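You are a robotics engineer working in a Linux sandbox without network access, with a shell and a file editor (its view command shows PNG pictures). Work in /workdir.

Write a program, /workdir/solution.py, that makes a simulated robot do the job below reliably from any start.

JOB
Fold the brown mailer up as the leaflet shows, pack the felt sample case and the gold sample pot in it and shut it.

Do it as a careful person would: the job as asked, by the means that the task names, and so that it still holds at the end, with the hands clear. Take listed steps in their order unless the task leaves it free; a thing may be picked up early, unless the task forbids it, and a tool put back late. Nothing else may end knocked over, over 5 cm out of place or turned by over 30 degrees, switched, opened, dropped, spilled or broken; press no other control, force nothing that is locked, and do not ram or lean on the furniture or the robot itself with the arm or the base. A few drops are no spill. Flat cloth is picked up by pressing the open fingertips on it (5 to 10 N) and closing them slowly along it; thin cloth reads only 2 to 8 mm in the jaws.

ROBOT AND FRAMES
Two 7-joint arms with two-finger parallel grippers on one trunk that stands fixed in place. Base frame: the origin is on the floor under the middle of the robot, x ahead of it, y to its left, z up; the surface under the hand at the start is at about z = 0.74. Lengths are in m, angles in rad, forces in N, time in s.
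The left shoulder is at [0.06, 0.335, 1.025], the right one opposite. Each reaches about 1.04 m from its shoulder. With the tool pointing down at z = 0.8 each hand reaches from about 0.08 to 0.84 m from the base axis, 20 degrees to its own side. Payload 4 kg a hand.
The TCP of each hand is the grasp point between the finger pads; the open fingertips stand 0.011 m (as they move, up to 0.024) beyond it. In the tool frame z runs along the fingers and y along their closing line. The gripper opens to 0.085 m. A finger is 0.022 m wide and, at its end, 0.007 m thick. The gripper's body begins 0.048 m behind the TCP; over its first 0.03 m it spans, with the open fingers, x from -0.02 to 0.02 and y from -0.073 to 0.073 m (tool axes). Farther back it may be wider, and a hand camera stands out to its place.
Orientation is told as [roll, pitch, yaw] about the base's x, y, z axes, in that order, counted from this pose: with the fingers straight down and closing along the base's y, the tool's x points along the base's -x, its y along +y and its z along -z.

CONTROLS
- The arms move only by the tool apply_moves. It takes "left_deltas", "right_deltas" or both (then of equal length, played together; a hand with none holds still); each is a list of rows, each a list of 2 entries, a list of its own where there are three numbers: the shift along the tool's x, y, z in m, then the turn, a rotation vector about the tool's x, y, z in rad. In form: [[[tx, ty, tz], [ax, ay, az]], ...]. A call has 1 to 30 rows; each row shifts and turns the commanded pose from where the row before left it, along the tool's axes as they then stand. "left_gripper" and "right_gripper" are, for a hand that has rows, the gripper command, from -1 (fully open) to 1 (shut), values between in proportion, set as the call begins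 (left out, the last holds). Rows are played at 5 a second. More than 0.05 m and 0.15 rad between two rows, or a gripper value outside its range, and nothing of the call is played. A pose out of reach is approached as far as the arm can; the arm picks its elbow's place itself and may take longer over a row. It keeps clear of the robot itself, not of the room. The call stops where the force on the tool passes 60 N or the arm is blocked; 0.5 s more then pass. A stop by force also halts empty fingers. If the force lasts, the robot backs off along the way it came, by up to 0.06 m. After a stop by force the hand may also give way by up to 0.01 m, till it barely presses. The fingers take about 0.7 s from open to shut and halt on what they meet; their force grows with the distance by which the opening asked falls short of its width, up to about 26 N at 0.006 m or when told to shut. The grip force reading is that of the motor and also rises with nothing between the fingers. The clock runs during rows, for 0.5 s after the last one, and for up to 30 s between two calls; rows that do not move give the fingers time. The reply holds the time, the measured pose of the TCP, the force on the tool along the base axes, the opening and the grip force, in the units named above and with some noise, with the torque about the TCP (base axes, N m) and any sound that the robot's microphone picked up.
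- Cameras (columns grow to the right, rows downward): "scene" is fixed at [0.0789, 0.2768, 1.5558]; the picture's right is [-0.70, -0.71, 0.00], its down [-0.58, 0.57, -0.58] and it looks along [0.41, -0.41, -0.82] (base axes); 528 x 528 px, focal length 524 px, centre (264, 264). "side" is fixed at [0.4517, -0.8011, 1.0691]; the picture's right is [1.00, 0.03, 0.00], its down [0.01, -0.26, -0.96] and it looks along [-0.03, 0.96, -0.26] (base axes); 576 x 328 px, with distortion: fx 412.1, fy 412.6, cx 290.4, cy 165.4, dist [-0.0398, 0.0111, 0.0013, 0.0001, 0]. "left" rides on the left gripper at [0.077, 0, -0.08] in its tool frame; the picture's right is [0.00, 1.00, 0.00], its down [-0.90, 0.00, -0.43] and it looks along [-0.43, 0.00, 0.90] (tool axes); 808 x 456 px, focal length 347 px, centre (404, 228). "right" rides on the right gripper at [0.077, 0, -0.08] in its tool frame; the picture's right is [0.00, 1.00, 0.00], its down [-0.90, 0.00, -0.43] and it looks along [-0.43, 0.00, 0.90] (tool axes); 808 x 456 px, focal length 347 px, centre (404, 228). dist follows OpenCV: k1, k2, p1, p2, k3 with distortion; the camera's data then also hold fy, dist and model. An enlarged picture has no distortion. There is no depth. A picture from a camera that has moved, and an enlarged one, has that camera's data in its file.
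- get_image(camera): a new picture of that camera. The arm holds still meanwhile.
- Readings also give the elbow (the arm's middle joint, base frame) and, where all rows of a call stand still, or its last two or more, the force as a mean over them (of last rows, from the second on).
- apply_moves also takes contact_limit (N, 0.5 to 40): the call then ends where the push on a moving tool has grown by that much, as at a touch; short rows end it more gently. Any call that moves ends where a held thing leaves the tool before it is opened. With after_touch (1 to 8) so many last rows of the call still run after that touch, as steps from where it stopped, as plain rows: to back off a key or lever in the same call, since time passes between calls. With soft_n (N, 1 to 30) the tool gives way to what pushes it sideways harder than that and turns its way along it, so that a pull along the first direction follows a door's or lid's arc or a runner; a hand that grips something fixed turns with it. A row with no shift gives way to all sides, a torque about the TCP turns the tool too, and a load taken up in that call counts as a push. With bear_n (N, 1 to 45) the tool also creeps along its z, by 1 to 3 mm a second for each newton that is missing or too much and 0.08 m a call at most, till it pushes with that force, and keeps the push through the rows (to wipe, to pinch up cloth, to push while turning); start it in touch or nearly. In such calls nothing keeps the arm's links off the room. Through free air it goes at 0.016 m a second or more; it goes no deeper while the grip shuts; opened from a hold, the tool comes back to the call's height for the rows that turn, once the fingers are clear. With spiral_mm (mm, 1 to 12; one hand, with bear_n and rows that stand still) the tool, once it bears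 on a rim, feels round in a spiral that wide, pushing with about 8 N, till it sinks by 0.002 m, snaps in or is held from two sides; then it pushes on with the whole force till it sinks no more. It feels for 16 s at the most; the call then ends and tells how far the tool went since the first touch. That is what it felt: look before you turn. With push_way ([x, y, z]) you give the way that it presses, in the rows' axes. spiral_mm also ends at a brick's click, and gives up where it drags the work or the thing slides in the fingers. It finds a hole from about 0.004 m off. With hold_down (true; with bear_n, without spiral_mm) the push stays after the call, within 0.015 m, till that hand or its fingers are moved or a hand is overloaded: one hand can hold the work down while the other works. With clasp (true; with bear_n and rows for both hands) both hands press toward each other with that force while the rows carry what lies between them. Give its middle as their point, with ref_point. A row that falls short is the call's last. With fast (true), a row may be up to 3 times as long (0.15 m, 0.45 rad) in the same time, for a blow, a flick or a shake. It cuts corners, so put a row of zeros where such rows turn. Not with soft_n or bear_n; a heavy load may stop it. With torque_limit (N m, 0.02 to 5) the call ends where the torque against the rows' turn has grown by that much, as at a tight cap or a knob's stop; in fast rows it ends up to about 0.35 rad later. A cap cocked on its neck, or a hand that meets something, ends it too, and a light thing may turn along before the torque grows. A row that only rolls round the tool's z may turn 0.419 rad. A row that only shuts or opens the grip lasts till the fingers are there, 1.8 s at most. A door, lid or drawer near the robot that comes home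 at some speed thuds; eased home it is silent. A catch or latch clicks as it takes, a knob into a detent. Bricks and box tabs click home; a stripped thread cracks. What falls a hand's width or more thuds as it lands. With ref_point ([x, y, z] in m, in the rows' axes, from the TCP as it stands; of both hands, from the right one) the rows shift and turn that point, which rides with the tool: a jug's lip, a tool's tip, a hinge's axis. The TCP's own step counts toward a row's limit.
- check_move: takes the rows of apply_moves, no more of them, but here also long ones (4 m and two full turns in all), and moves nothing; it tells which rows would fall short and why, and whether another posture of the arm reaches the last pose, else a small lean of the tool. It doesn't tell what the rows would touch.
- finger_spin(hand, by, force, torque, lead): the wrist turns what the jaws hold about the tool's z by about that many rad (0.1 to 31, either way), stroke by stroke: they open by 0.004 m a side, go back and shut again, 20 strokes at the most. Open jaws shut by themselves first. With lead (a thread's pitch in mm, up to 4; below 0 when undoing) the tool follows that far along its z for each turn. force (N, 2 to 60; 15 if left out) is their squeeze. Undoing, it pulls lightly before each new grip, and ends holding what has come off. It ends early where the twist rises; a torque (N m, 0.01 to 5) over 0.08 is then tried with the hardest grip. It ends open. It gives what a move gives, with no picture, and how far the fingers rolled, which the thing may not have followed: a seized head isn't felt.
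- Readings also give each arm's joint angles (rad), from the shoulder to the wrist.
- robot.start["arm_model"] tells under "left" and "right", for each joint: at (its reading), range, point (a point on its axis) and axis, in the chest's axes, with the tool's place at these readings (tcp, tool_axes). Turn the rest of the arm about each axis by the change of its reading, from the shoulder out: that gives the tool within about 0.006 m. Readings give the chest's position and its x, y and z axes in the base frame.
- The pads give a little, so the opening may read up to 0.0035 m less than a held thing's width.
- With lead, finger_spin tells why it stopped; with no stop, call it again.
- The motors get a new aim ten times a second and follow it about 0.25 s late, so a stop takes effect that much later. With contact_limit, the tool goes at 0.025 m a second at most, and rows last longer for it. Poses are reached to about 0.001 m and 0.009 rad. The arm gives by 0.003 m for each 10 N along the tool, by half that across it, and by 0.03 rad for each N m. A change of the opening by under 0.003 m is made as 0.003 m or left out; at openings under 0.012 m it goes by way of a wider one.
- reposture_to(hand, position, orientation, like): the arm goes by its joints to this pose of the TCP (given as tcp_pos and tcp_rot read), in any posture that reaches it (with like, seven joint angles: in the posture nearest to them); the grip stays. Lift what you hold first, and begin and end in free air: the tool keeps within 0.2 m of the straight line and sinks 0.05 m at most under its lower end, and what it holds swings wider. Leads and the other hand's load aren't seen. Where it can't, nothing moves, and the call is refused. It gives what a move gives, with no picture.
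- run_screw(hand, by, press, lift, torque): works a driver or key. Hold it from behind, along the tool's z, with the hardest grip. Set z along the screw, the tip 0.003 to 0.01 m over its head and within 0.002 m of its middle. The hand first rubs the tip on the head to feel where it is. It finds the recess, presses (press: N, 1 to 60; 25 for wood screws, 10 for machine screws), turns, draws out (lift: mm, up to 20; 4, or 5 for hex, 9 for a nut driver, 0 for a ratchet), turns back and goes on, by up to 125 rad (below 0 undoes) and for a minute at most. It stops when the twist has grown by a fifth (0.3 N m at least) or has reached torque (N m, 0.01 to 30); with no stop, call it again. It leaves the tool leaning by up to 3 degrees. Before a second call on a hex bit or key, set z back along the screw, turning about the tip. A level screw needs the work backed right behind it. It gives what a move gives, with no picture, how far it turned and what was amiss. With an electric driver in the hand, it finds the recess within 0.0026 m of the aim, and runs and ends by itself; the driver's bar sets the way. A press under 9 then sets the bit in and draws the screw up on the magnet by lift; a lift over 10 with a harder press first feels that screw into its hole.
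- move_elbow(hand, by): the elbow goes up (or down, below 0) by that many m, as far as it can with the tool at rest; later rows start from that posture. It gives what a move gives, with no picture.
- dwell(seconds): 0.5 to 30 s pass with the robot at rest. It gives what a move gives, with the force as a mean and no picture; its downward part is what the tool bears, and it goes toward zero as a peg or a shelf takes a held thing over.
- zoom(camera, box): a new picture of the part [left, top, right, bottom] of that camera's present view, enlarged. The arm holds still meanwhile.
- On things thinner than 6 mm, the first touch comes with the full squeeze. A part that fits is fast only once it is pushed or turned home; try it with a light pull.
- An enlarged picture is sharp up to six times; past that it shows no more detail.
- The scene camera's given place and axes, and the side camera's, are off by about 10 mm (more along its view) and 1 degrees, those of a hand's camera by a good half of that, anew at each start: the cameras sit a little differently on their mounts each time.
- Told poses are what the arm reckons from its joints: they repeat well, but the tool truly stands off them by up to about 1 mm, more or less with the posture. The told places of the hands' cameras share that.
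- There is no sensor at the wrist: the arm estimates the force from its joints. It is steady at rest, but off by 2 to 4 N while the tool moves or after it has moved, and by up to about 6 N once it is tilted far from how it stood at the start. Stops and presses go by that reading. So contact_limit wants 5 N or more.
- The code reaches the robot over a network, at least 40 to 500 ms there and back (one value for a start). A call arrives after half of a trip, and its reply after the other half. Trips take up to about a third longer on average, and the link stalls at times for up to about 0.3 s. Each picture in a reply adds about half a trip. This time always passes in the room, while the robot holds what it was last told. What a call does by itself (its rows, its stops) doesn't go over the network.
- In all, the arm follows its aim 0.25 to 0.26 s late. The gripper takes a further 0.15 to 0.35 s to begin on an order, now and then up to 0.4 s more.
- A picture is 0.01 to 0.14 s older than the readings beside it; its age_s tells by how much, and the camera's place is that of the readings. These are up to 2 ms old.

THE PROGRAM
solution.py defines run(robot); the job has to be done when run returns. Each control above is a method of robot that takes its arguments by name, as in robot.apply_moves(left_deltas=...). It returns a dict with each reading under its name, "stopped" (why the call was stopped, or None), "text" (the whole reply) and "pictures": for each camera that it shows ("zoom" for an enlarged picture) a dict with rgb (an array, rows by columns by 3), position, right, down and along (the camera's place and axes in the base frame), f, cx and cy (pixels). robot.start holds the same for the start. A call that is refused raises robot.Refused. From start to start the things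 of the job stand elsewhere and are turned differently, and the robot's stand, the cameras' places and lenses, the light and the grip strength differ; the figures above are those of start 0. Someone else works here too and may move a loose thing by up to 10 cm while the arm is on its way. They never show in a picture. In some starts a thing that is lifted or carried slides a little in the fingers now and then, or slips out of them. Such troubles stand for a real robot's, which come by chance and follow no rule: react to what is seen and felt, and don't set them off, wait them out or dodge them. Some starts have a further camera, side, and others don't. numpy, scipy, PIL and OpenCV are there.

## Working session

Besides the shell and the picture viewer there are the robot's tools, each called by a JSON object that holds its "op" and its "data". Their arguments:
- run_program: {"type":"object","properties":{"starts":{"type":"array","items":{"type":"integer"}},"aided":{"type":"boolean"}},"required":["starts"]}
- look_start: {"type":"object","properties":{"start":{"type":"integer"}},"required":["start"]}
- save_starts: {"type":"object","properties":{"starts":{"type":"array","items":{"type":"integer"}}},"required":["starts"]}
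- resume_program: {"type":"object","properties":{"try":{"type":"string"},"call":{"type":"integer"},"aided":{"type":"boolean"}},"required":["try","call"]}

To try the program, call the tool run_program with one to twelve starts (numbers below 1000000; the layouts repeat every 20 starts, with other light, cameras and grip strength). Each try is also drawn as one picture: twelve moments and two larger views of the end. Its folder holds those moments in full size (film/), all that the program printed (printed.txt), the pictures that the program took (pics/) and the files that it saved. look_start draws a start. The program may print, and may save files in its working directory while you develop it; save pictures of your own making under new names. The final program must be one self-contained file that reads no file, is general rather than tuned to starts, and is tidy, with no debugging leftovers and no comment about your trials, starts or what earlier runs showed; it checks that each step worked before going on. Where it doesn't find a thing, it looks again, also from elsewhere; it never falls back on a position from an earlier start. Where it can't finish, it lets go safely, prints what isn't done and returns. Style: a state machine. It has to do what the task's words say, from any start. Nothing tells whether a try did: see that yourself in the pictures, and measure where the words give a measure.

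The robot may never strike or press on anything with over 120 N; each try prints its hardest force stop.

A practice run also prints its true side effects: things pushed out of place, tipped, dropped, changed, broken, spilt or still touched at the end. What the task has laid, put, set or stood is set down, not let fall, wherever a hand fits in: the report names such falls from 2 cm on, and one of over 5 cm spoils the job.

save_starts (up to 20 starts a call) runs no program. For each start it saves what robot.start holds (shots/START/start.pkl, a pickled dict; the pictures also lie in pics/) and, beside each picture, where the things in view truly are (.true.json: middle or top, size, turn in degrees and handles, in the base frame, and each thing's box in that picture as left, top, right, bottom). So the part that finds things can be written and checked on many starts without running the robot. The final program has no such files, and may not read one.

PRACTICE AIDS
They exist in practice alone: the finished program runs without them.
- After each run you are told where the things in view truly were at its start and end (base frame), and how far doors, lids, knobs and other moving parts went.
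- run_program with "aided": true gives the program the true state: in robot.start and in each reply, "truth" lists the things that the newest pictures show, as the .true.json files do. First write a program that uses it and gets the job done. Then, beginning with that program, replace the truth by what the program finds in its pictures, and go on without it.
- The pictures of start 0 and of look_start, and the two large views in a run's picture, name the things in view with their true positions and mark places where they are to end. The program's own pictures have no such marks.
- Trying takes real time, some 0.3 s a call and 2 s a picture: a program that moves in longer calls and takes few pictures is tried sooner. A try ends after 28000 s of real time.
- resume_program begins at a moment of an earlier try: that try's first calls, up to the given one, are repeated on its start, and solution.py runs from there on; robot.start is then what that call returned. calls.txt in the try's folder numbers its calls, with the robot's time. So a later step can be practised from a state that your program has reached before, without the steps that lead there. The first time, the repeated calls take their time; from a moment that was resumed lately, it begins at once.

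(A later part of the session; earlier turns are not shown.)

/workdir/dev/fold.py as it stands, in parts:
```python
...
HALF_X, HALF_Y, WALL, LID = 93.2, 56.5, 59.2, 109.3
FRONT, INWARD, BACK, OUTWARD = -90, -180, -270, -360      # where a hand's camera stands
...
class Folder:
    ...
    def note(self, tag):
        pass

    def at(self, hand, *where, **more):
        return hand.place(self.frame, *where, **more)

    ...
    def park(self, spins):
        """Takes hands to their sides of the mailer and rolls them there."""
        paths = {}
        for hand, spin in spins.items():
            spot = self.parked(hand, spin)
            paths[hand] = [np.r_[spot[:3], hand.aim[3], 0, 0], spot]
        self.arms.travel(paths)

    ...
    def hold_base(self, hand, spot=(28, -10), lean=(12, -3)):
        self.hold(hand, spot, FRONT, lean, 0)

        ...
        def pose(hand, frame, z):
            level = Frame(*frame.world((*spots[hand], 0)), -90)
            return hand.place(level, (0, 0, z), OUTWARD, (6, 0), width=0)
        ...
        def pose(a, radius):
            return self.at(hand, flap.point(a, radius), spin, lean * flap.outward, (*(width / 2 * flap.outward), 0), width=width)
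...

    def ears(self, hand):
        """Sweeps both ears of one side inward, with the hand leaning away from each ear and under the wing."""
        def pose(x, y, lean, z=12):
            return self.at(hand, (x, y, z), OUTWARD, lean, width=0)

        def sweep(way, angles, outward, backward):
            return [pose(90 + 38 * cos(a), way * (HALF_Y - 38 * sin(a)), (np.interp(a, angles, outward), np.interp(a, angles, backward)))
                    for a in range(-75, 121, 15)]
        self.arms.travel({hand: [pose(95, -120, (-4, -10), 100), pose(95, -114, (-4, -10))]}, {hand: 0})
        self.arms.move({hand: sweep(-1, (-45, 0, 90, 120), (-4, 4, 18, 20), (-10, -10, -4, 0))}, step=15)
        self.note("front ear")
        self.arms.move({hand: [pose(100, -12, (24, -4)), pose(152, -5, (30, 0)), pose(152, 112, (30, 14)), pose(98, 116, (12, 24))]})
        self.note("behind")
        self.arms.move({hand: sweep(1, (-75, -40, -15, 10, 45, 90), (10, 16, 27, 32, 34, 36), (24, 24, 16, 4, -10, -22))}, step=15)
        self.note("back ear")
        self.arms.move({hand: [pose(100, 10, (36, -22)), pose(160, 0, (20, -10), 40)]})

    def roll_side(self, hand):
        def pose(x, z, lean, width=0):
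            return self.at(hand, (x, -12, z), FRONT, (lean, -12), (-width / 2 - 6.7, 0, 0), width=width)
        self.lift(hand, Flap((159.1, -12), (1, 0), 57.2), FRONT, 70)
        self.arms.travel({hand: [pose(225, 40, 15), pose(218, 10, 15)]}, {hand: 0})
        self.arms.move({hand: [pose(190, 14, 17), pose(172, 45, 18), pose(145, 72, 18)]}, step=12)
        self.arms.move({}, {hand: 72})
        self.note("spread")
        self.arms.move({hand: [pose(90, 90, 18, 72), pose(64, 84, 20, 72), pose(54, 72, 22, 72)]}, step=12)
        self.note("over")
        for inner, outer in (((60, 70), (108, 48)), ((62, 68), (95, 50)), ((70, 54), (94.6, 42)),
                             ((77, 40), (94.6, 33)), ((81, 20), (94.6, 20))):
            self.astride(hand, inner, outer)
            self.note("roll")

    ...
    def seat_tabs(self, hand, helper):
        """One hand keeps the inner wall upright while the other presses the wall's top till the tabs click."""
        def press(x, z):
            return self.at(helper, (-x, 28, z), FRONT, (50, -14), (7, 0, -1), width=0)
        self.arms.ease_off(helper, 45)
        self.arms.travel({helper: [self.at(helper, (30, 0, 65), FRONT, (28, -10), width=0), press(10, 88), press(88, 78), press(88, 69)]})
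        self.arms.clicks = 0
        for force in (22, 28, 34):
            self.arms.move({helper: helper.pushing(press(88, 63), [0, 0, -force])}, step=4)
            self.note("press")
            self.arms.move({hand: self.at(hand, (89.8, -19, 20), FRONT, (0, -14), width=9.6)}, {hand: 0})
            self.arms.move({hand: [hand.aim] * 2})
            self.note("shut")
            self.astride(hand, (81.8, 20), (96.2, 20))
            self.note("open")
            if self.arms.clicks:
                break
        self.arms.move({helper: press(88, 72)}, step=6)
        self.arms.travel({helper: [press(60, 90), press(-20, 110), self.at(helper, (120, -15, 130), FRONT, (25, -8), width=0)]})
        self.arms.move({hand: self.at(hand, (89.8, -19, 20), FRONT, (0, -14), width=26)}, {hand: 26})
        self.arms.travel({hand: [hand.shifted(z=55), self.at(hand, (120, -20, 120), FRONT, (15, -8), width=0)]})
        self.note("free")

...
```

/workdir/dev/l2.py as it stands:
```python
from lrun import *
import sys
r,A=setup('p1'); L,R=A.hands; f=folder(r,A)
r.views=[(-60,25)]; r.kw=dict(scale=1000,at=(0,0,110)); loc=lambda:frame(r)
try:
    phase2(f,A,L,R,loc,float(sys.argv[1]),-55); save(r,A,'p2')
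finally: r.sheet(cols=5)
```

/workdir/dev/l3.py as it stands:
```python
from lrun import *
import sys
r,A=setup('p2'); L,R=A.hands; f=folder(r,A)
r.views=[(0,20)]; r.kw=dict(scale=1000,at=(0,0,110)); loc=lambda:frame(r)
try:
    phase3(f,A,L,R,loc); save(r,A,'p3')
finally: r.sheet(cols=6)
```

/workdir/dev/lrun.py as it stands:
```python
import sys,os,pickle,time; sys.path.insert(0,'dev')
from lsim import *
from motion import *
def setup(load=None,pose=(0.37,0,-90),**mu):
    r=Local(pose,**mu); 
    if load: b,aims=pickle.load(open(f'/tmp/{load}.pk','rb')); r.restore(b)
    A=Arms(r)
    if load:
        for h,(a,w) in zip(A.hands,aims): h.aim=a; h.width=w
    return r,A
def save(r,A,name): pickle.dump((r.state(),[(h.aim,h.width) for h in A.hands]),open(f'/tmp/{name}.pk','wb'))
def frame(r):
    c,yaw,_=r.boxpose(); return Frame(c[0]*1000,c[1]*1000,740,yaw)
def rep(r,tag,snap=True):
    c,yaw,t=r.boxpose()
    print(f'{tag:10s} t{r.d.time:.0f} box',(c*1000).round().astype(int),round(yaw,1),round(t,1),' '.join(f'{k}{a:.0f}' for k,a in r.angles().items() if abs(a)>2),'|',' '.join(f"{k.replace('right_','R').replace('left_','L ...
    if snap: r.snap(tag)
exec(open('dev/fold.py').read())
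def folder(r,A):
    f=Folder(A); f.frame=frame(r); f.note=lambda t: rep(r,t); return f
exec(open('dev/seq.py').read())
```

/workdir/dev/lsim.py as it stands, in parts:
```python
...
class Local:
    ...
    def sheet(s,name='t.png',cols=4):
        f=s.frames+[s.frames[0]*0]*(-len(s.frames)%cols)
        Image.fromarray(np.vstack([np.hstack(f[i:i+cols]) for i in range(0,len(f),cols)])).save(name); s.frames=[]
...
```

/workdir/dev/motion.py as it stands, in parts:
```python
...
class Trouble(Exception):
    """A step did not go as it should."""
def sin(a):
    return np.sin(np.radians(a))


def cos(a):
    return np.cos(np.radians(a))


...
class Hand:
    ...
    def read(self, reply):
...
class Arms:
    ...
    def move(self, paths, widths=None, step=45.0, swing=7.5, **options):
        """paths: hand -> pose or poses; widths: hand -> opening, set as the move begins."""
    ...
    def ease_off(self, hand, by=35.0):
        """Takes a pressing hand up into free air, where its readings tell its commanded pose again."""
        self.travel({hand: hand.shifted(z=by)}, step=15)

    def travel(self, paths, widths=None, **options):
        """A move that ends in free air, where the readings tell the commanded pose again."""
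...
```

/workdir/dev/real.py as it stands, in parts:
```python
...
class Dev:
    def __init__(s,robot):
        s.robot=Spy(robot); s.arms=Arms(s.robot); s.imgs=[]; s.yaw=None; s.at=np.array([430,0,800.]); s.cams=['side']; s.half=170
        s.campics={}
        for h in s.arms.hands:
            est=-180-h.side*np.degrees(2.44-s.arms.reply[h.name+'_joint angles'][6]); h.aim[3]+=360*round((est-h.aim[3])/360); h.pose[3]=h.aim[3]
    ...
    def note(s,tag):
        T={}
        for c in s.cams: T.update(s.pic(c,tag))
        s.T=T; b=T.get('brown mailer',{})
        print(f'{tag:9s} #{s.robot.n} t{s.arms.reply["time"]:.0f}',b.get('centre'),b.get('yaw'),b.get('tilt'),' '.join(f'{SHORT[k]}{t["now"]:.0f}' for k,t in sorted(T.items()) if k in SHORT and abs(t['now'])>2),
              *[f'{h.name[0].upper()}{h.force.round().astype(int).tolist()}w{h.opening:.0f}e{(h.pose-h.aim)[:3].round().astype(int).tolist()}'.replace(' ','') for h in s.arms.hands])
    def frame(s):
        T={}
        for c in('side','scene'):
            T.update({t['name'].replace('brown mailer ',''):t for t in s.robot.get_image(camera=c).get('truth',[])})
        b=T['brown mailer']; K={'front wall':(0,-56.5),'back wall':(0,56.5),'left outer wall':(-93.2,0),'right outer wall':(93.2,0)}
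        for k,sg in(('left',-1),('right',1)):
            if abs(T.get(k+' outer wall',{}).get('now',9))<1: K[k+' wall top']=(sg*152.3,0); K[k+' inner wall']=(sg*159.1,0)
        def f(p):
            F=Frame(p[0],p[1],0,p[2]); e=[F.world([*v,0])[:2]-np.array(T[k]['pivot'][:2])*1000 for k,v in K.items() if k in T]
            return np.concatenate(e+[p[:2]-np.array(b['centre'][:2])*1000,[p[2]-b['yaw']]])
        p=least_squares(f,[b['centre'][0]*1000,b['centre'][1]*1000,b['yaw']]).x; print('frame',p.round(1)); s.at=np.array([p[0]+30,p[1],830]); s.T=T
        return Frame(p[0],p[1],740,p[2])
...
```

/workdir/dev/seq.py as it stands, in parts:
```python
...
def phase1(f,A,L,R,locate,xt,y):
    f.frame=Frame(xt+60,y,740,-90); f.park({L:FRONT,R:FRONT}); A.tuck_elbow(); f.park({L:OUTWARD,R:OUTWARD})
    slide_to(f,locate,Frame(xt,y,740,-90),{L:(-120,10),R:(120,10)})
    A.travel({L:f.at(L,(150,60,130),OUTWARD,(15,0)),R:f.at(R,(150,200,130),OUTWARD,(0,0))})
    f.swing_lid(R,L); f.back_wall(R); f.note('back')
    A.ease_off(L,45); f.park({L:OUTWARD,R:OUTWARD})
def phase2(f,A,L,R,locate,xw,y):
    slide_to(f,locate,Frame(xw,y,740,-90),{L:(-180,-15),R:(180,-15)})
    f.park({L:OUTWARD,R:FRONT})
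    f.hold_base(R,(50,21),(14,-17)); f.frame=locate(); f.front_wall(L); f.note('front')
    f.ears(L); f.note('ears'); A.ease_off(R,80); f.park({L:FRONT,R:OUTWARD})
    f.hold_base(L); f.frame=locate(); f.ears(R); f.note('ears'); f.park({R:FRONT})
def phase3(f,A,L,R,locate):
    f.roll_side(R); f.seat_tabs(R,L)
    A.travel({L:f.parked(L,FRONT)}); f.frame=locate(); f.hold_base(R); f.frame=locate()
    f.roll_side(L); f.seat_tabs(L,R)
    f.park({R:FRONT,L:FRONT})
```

```bash
cd /workdir; python - <<'E'
s=open('dev/fold.py').read()
i=s.index("        self.arms.travel({hand: [pose(95, -120"); j=s.index("    def roll_side")
s=s[:i]+'''        self.arms.travel({hand: [pose(150, -80, (15, 0), 95), pose(165, 10, (30, 0), 50), pose(152, 112, (30, 14), 16),
                                 pose(98, 116, (12, 24))]}, {hand: 0})
        self.note("behind")
        self.arms.move({hand: sweep(1, (-75, -40, -15, 10, 45, 90), (10, 16, 27, 32, 34, 36), (24, 24, 16, 4, -10, -22))}, step=15)
        self.note("back ear")
        self.arms.travel({hand: [pose(100, 10, (36, -22)), pose(152, 0, (20, -10)), pose(156, -116, (8, -10)), pose(96, -116, (-4, -12))]})
        self.note("behind")
        self.arms.move({hand: sweep(-1, (-45, 0, 90, 120), (-4, 4, 18, 20), (-12, -12, -4, 0))}, step=15)
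        self.note("front ear")
        self.arms.move({hand: [pose(100, -12, (22, 0)), pose(160, -20, (10, 0), 50)]})

'''+s[j:]
s=s.replace("def pose(x, y, lean, z=12):","def pose(x, y, lean, z=15):")
open('dev/fold.py','w').write(s)
E
python dev/l2.py 450 | tail -n +6; python dev/l3.py | cut -c1-250 | sed 's/lid[-0-9]* tuck[-0-9]* //' | grep -v '^shut'
```

```text
behind     t116 box [462 -55 741] -90.5 0.0 front87 back85 lid7 tuck8 rfe-45 rbe-45 lfe-45 lbe-45 | Rpad1:base=31 
back ear   t119 box [462 -55 741] -90.5 0.0 front87 back90 lid8 tuck8 rfe-45 rbe-45 lfe-45 lbe131 | Rpad1:base=31 Lback1:lbe=2 Lpad1:lbe=4 Lpad0:lbe=2 
behind     t122 box [462 -55 741] -90.5 0.0 front87 back87 lid8 tuck8 rfe-45 rbe-45 lfe-45 lbe69 | Rpad1:base=31 Lpad0:lbe=1 Lpad1:lbe=0 
front ear  t125 box [468 -66 741] -94.1 0.0 front88 back86 lid8 tuck8 rfe-45 rbe-45 lfe134 lbe69 | Rpad1:base=47 Lback0:lfe=8 Lpad0:lfe=34 Lpad1:lfe=7 Lback1:lfe=8 Lfoll1:lfe=13 
ears       t126 box [468 -66 741] -94.0 0.0 front86 back86 lid8 tuck8 rfe-45 rbe-45 lfe73 lbe69 | Rpad1:base=33 Lpad1:lfe=2 Lfoll1:lfe=9 
behind     t142 box [467 -63 741] -94.1 0.0 front86 back85 lid8 tuck8 rfe-45 rbe-44 lfe72 lbe68 | Rpad1:base=31 Lpad0:base=33 
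back ear   t146 box [468 -63 741] -93.6 0.0 front87 back84 lid7 tuck8 rfe-45 rbe130 rwing7 lfe72 lbe68 | Lpad0:base=34 Rback0:rbe=2 Rpad0:rbe=2 Rpad1:rbe=2 Rcoup1:rwing=7 
behind     t148 box [468 -63 741] -93.6 0.0 front87 back85 lid7 tuck8 rfe-45 rbe68 rwing7 lfe72 lbe68 | Lpad0:base=33 Rpad1:rbe=1 Rpad0:rbe=1 !Rmiss=54 [  10.   29.  -11.  140.   27.    2. -133.]
front ear  t152 box [468 -63 741] -93.6 0.0 front88 back85 lid7 tuck8 rfe137 rbe68 rwing7 lfe72 lbe68 | Lpad0:base=33 Rback1:rfe=2 Rpad1:rfe=2 Rpad0:rfe=2 
ears       t153 box [468 -63 741] -93.6 0.0 front85 back85 lid7 tuck8 rfe73 rbe68 rwing7 lfe72 lbe68 | Lpad0:base=32 Rpad0:rfe=1 
lifted     t164 box [468 -62 741] -93.3 0.0 front84 back80 rfe85 rbe83 rwing6 rout63 rtop-6 rin-69 lfe72 lbe68 | Lpad0:base=37 Rpad1:table=21 Rpad1:rin=4 Rpad0:rout=2 Rback0:rfe=0 Rpad0:rfe=0 
spread     t170 box [469 -61 741] -92.5 0.0 front83 back82 rfe87 rbe87 rwing6 rout77 rtop9 lfe72 lbe68 | Lpad0:base=37 Rpad1:rin=2 Rback0:rin=2 Rfoll0:rin=6 
over       t172 box [470 -60 741] -92.1 0.0 front85 back84 rfe88 rbe88 rwing6 rout83 rtop12 rin85 lfe72 lbe68 | Lpad0:base=37 Rback0:rin=1 Rpad0:rin=2 
roll       t173 box [470 -60 741] -92.0 0.0 front85 back84 rfe87 rbe86 rwing6 rout71 rtop11 rin95 lfe72 lbe68 | Lpad0:base=35 Rpad0:rin=2 Rpad1:rout=3 
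roll       t173 box [470 -60 741] -91.9 0.0 front85 back84 rfe89 rbe89 rwing6 rout87 rtop9 rin88 lfe72 lbe68 | Lpad0:base=34 Rpad1:rout=5 Rpad0:rin=3 
roll       t174 box [470 -60 741] -91.9 0.0 front85 back84 rfe89 rbe89 rwing6 rout86 rtop11 rin116 lfe72 lbe68 | Lpad0:base=35 Rpad0:rin=3 Rpad1:rout=9 
roll       t175 box [470 -60 741] -91.8 0.0 front85 back84 rfe89 rbe89 rwing6 rout89 rtop22 rin135 lfe72 lbe68 | Lpad0:base=36 Rpad1:rout=9 Rpad0:rin=4 
roll       t176 box [470 -60 741] -91.8 0.0 front86 back85 rfe90 rbe90 rwing6 rout90 rtop40 rin133 lfe72 lbe68 | Lpad0:base=34 Rpad0:rin=17 Rpad1:rout=16 
press      t182 box [470 -62 741] -91.7 0.0 front86 back85 rfe90 rbe90 rwing6 rout90 rtop51 rin122 lfe72 lbe68 | Lpad0:base=26 Rpad0:rin=2 Rpad1:rout=2 Lcoup1:Rblock=1 Lpad0:rtop=18 !Lelb=418 
open       t184 box [472 -61 741] -93.1 0.0 front86 back85 rfe90 rbe90 rwing6 rout90 rtop51 rin125 lfe72 lbe68 | Rpad1:rout=24 Lpad0:rtop=15 Lback0:rin=12 Rpad0:rin=12 
press      t185 box [472 -61 741] -93.1 0.0 front86 back85 rfe90 rbe90 rwing6 rout90 rtop51 rin125 lfe72 lbe68 | Lpad0:rtop=15 Lback0:rin=13 Rpad0:rin=1 Lpad1:rtop=1 
open       t187 box [472 -61 741] -93.3 0.0 front86 back85 rfe90 rbe90 rwing6 rout90 rtop51 rin125 lfe72 lbe68 | Rpad1:rout=25 Lpad0:rtop=19 Lpad1:rtop=1 Lback0:rin=17 Rpad0:rin=13 
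press      t188 box [472 -61 741] -93.3 0.0 front86 back85 rfe90 rbe90 rwing6 rout90 rtop51 rin125 lfe72 lbe68 | Lpad0:rtop=18 Lpad1:rtop=3 Lback0:rin=16 Rpad0:rin=1 
open       t190 box [472 -60 741] -93.3 0.0 front86 back85 rfe90 rbe90 rwing6 rout90 rtop51 rin125 lfe72 lbe68 | Rpad1:rout=22 Lpad0:rtop=21 Lpad1:rtop=4 Lback0:rin=22 Rpad0:rin=12 
free       t196 box [ 430 -101  809] -79.1 35.8 front83 back84 rfe89 rbe89 rwing6 rout88 rtop32 rin122 lfe72 lbe68 | Lpad0:rtop=16 Lpad1:rtop=2 Lback0:rin=16 Rpad0:rin=2 Lblock:lid=0 Rpad1:rout=3 Rknuckle0:front=2 Rpad0:front=1 !Lelb=454 
lifted     t210 box [429 -38 758] -78.1 10.6 front84 back83 rfe89 rbe89 rwing6 rout89 rtop91 rin90 lfe91 lbe68 lout-29 ltop4 lin8 | Rpad0:front=1 Rpad1:rout=33 Rpad0:rin=54 Rknuckle0:front=12 Rfoll0:front=6 Lpad1:lout=10 Rpad0:base=48 Lcou
spread     t216 box [429 -38 758] -78.0 10.6 front83 back83 rfe89 rbe89 rwing6 rout89 rtop91 rin90 lfe73 lbe68 lout-28 ltop5 lin49 | Rpad0:base=27 Lback1:lfe=1 Rpad1:rout=25 Rpad0:rin=25 Lpad1:lin=7 Lpad0:lin=1 !Lmin=57 
over       t218 box [428 -38 759] -77.9 10.9 front86 back83 rfe89 rbe89 rwing6 rout89 rtop90 rin91 lfe127 lbe68 lout-28 ltop4 lin49 | Rpad0:base=18 Rpad1:rout=21 Rpad0:rin=21 Lpad1:lfe=2 
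roll       t219 box [428 -38 760] -77.9 11.6 front83 back83 rfe89 rbe89 rwing6 rout89 rtop90 rin91 lfe128 lbe68 lout-28 ltop4 lin49 | Rpad0:base=18 Lpad1:lfe=1 Rpad1:rout=22 Rpad0:rin=23 
roll       t219 box [428 -38 759] -77.9 11.0 front82 back83 rfe89 rbe89 rwing6 rout89 rtop91 rin90 lfe126 lbe68 lout-28 ltop4 lin49 | Rpad0:base=19 Lpad1:lfe=1 Rpad1:rout=15 Rpad0:rin=22 
roll       t220 box [428 -38 759] -77.8 10.8 front81 back83 rfe89 rbe89 rwing6 rout89 rtop91 rin90 lfe122 lbe68 lout-29 ltop4 lin49 | Rpad0:base=18 Lpad1:lfe=2 Rpad1:rout=18 Rpad0:rin=34 
roll       t221 box [428 -37 756] -77.8 8.9 front82 back82 rfe89 rbe89 rwing6 rout88 rtop91 rin91 lfe118 lbe68 lout-30 ltop4 lin49 | Rpad0:base=23 Lpad1:lfe=2 Rpad1:rout=17 Rpad0:rin=40 Lpad0:lout=2 
roll       t222 box [427 -36 749] -77.7 5.0 front82 back82 rfe90 rbe106 rwing6 rout85 rtop91 rin93 lfe144 lbe68 lout-20 ltop4 lin49 | Rpad0:base=32 Rpad1:rout=40 Rpad0:rin=32 Lpad0:lout=3 Lpad1:lfe=1 Lfoll1:lfe=2 Lcoup1:lfe=6 Rknuckle0:rfe
press      t230 box [324  90 742] -12.8 0.1 front72 back80 rfe111 rbe114 rwing6 rout89 rtop92 rin92 lfe78 lbe68 ltop3 lin50 | Rpad0:base=12 Rknuckle0:rfe=26 Rpad0:rfe=19 Lfoll1:lfe=5 Lcoup1:lfe=10 Rpad1:rout=97 Lpad1:base=52 Lknuckle1:lfe=
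open       t232 box [326  85 742] -13.7 0.4 front76 back80 rfe113 rbe114 rwing6 rout89 rtop92 rin92 lfe78 lbe68 ltop4 lin50 | Lcoup1:front=1 Lblock:Rcoup0=22 Lpad1:rfe=1 
press      t233 box [326  85 742] -13.7 0.2 front76 back80 rfe113 rbe114 rwing6 rout89 rtop92 rin92 lfe78 lbe68 ltop4 lin50 | Lcoup1:front=1 Lpad1:rfe=0 Lblock:Rcoup0=22 Rpad1:rtop=5 
open       t235 box [326  85 742] -13.7 0.2 front76 back80 rfe113 rbe114 rwing6 rout89 rtop92 rin92 lfe78 lbe68 ltop4 lin50 | Rpad1:rtop=5 Lblock:Rcoup0=22 Lcoup1:front=1 
press      t236 box [326  85 741] -13.7 0.0 front76 back80 rfe113 rbe114 rwing6 rout89 rtop93 rin92 lfe78 lbe68 ltop4 lin50 | Lcoup1:front=1 Rpad1:rtop=9 Lblock:Rcoup0=22 
open       t238 box [326  85 741] -13.7 0.0 front76 back81 rfe113 rbe114 rwing6 rout89 rtop93 rin92 lfe78 lbe68 ltop4 lin50 | Rpad1:rtop=10 Lblock:Rcoup0=22 Lcoup1:front=1 Lpad1:rfe=1 
free       t244 box [337  83 742] -11.4 0.6 front81 back78 rfe114 rbe113 rwing6 rout89 rtop92 rin92 lfe78 lbe68 lout-3 ltop4 lin50 | Lcoup1:front=0 Rpad1:rtop=9 Lblock:Rcoup0=59 Lpad1:rfe=1 Lfoll1:front=2 Lcoup0:tuck=0 
```

```bash
cd /workdir; cat > dev/l4.py <<'E'
from lrun import *
r,A=setup('p1'); L,R=A.hands; f=folder(r,A)
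r.views=[(-60,25)]; r.kw=dict(scale=2200,at=(-90,-60,40)); loc=lambda:frame(r)
n=[0]
def note(t):
    if t=='behind': n[0]+=1
    if n[0]==3 and t=='behind': r.every=0.25; r.views=[(-70,30)]
    if t=='front ear': rep(r,t); raise Trouble()
f.note=note
try: phase2(f,A,L,R,loc,450,-55)
except Trouble: pass
r.sheet(cols=4)
E
python dev/l4.py
```

```text
front ear  t125 box [468 -66 741] -94.1 0.0 front88 back86 lid8 tuck8 rfe-45 rbe-45 lfe134 lbe69 | Lpad0:lin=9 Lpad1:lin=9 Rpad0:rin=9 Rpad1:rin=10 Rpad1:base=47 Lpad1:table=5 Lpad1:front=11 Lback0:front=3 Lpad0:front=40 Lback1:lbe=2 Lpad1:lbe=4 Lpad0:lbe=2 Lback0:lfe=8 Lpad0:lfe=34 Lpad1:lfe=7 Lback1:lfe=8 Lfoll1:lfe=13 
```

View /workdir/t.png

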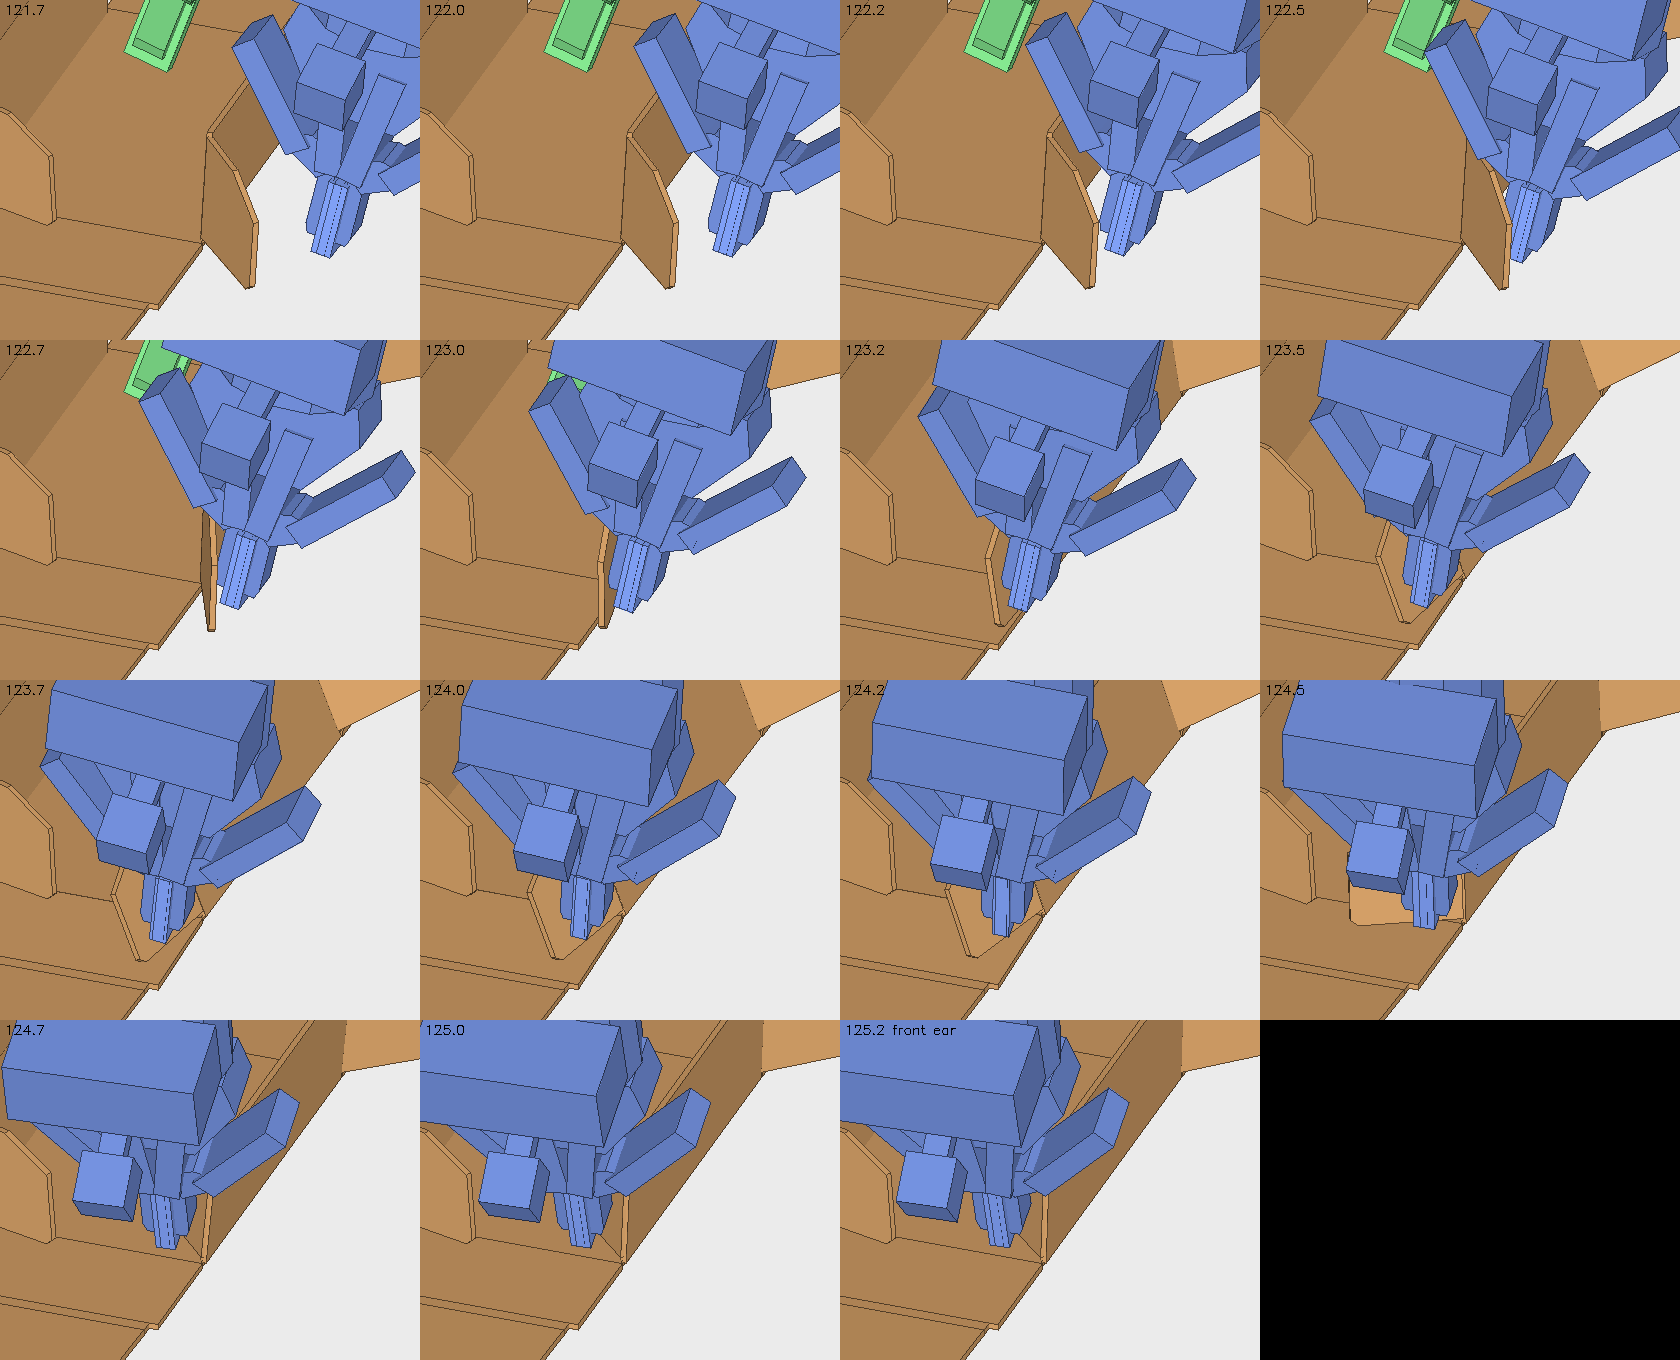

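```bash
cd /workdir; python - <<'E'
s=open('dev/fold.py').read()
i=s.index("    def ears"); j=s.index("    def roll_side")
s=s[:i]+'''    def sweep_ear(self, hand, way, spin, low, angles, outward, backward):
        """Sweeps an ear inward, pushing low and sliding upward, so that its wall does not tip over."""
        self.arms.move({hand: [
            self.at(hand, (90 + 38 * cos(a), way * (HALF_Y - 38 * sin(a)), low + np.interp(a, (0, 120), (0, 12))), spin,
                    (np.interp(a, angles, outward), np.interp(a, angles, backward)), width=0)
            for a in range(-75, 121, 15)]}, step=15)
        self.note("ear")

    def back_ear(self, hand):
        def pose(at, lean):
            return self.at(hand, at, OUTWARD, lean, width=0)
        self.arms.travel({hand: [pose((150, -70, 95), (15, 0)), pose((165, 10, 50), (30, 0)), pose((152, 112, 16), (30, 14)),
                                 pose((98, 116, 11), (12, 24))]}, {hand: 0})
        self.sweep_ear(hand, 1, OUTWARD, 11, (-75, -40, -15, 10, 45, 90), (10, 16, 27, 32, 34, 36), (24, 24, 16, 4, -10, -22))
        self.arms.move({hand: [pose((100, 10, 23), (36, -22)), pose((160, -20, 70), (10, -10))]})

    def front_ear(self, hand):
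        def pose(at, lean):
            return self.at(hand, at, FRONT, lean, width=0)
        self.arms.travel({hand: [pose((110, -118, 100), (6, -6)), pose((94, -114, 9), (6, -8))]}, {hand: 0})
        self.sweep_ear(hand, -1, FRONT, 7, (-45, 0, 90), (6, 12, 22), (-8, -8, -5))
        self.arms.move({hand: [pose((100, -12, 19), (20, -6)), pose((160, -20, 70), (8, -6))]})

'''+s[j:]
s=s.replace("""        def press(x, z):
            return self.at(helper, (-x, 28, z), FRONT, (50, -14), (7, 0, -1), width=0)""","""        def press(x, z):
            return self.at(helper, (-x, 28, z), FRONT, (np.interp(x, (-20, 70), (20, 50)), -14), (7, 0, -1), width=0)""")
s=s.replace("""[self.at(helper, (30, 0, 65), FRONT, (28, -10), width=0), press(10, 88), press(88, 78), press(88, 69)]""","""[press(-20, 75), press(25, 88), press(70, 82), press(88, 78), press(88, 69)]""")
s=s.replace("""[press(60, 90), press(-20, 110), self.at(helper, (120, -15, 130), FRONT, (25, -8), width=0)]""","""[press(70, 85), press(25, 95), press(-20, 110), self.at(helper, (140, -30, 140), FRONT, (5, -8), width=0)]""")
open('dev/fold.py','w').write(s)
s=open('dev/seq.py').read()
i=s.index("    f.ears(L)"); j=s.index("def phase3")
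s=s[:i]+'''    f.back_ear(L); f.park({L:FRONT}); f.front_ear(L); f.note('ears'); A.ease_off(R,80); f.park({R:OUTWARD})
    f.hold_base(L); f.frame=locate(); f.back_ear(R); f.park({R:FRONT}); f.front_ear(R); f.note('ears')
'''+s[j:]
open('dev/seq.py','w').write(s)
E
python dev/l2.py 450 | tail -n +6 | sed 's/lid[-0-9]* tuck[-0-9]* //'; python dev/l3.py | cut -c1-250 | sed 's/lid[-0-9]* tuck[-0-9]* //' | grep -v '^shut\|^roll' | head -12
```

```text
ear        t119 box [462 -55 741] -90.5 0.0 front87 back86 rfe-45 rbe-45 lfe-45 lbe130 | Rpad1:base=31 Lback1:lbe=1 Lcoup1:lwing=0 Lpad1:lbe=2 Lpad0:lbe=2 
ear        t130 box [462 -55 741] -90.5 0.0 front84 back85 rfe-45 rbe-44 lfe139 lbe68 | Rpad1:base=31 Lpad0:lbe=1 Lfoll0:lfe=0 Lback0:lfe=0 Lpad0:lfe=1 Lknuckle1:lfe=0 Lpad1:lfe=3 Lback1:lfe=2 
ears       t132 box [462 -55 741] -90.5 0.0 front85 back85 rfe-45 rbe-44 lfe74 lbe68 | Rpad1:base=31 Lpad1:lfe=2 Lback1:lfe=1 
ear        t151 box [462 -55 741] -90.5 0.0 front86 back86 rfe-45 rbe132 lfe73 lbe67 | Rpad1:base=29 Lpad0:base=33 Rback0:rbe=2 Rpad0:rbe=2 Rpad1:rbe=2 
ear        t162 box [462 -55 741] -90.4 0.0 front84 back86 rfe135 rbe69 lfe73 lbe67 | Lpad0:base=33 Rpad1:rbe=1 Rpad0:rbe=0 Rfoll1:rfe=1 Rpad1:rfe=1 Rpad0:rfe=3 Rback0:rfe=2 
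ears       t163 box [462 -55 741] -90.4 0.0 front85 back86 rfe72 rbe69 lfe73 lbe67 | Lpad0:base=33 Rpad0:rfe=2 Rback0:rfe=1 
lifted     t170 box [462 -54 741] -90.2 0.0 front84 back80 rfe85 rbe83 rout63 rtop-5 rin-69 lfe73 lbe67 | Lpad0:base=38 Rpad1:table=6 Rpad1:rin=4 Rpad0:rout=2 Rpad0:rfe=1 
spread     t176 box [463 -53 741] -89.5 0.0 front83 back82 rfe87 rbe87 rout76 rtop9 lfe73 lbe67 | Lpad0:base=38 Rpad1:rin=2 Rback0:rin=2 Rfoll0:rin=4 
over       t177 box [463 -52 741] -89.2 0.0 front85 back84 rfe88 rbe88 rout82 rtop12 rin86 lfe73 lbe67 | Lpad0:base=38 Rback0:rin=1 Rpad0:rin=2 
press      t188 box [463 -54 741] -88.7 0.0 front86 back85 rfe90 rbe90 rout90 rtop51 rin122 lfe72 lbe67 | Lpad0:base=27 Rpad0:rin=3 Rpad1:rout=2 Lblock:tuck=0 Lcoup1:Rblock=3 Lpad0:rtop=18 
open       t190 box [465 -53 741] -90.0 0.0 front86 back85 rfe90 rbe90 rout90 rtop51 rin125 lfe72 lbe67 | Rpad1:rout=24 Lpad0:rtop=15 Lback0:rin=12 Rpad0:rin=12 
press      t191 box [465 -53 741] -90.0 0.0 front86 back85 rfe90 rbe90 rout90 rtop51 rin125 lfe72 lbe67 | Lpad0:rtop=15 Lback0:rin=12 Rpad0:rin=1 Lpad1:rtop=1 
open       t193 box [465 -53 741] -90.2 0.0 front86 back85 rfe90 rbe90 rout90 rtop51 rin125 lfe72 lbe67 | Rpad1:rout=22 Lpad0:rtop=19 Lpad1:rtop=2 Lback0:rin=17 Rpad0:rin=13 
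press      t194 box [465 -53 741] -90.2 0.0 front86 back85 rfe90 rbe90 rout90 rtop51 rin125 lfe72 lbe67 | Lpad0:rtop=18 Lpad1:rtop=3 Lback0:rin=16 Rpad0:rin=1 
open       t196 box [465 -53 741] -90.2 0.0 front86 back86 rfe90 rbe90 rout90 rtop51 rin125 lfe72 lbe67 | Rpad1:rout=23 Lpad0:rtop=22 Lpad1:rtop=5 Lback0:rin=21 Rpad0:rin=12 
free       t202 box [423 -97 807] -73.7 34.5 front84 back85 rfe89 rbe89 rout88 rtop33 rin121 lfe72 lbe67 | Lpad0:rtop=16 Lpad1:rtop=2 Lback0:rin=16 Rpad0:rin=4 Lblock:lid=0 Rpad1:rout=4 Lblock:tuck=1 Rknuckle0:front=2 
lifted     t216 box [415 -34 759] -72.7 10.9 front84 back83 rfe89 rbe89 rout89 rtop91 rin90 lfe91 lbe67 lout-29 ltop4 lin8 | Rpad1:rout=39 Rpad0:rin=52 Rfoll0:front=5 Rknuckle0:front=8 Lpad1:lout=6 Rpad0:base=47 Lcoup1:lfe=0 Lback1:lfe=1 
spread     t222 box [415 -34 759] -72.7 11.0 front84 back83 rfe89 rbe89 rout89 rtop91 rin90 lfe73 lbe67 lout-25 ltop6 lin62 | Rpad0:base=24 Lback1:lfe=0 Rpad1:rout=21 Rpad0:rin=23 Lpad1:lin=7 Lpad0:lin=0 !Lmiss=212 !Lq7=175 !Lmin=54 !Lelb=
```

```bash
cd /workdir; python - <<'E'
s=open('dev/real.py').read()
s=s.replace("s.n=0\n","s.n=0; s.elb=0\n")
s=s.replace("s.n+=1\n","s.n+=1\n            if 'left_elbow' in q: s.elb=max(s.elb,q['left_elbow'][1]*1000)\n")
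s=s.replace("for h in s.arms.hands])\n    def frame","for h in s.arms.hands],f'E{s.robot.elb:.0f}'); s.robot.elb=0\n    def frame")
s=s.replace("s.cams=['side']","s.cams=['side' if 'side' in robot.start.get('pictures',{'side':0}) else 'scene']")
s=s.replace("for c in('side','scene'):","for c in {*s.cams,'scene'}:")
open('dev/real.py','w').write(s)
E
cat > dev/t1.py <<'E'
def trial(d,f,A,L,R):
    d.half=200; F=d.frame(); pot=np.array(d.T['gold sample pot']['centre'])*1000
    y=max(-55,pot[1]+(295 if 330<pot[0]<520 else 250))
    phase1(f,A,L,R,d.frame,345,y); d.sheet('s1.png')
    d.half=130
    phase2(f,A,L,R,d.frame,455,y); d.sheet('s2.png')
    phase3(f,A,L,R,d.frame)
E
cat dev/motion.py dev/fold.py dev/seq.py dev/real.py dev/t1.py > solution.py; ls shots/17/pics shots/16/pics shots/0/pics | grep -c side.png
```

```text
3
```

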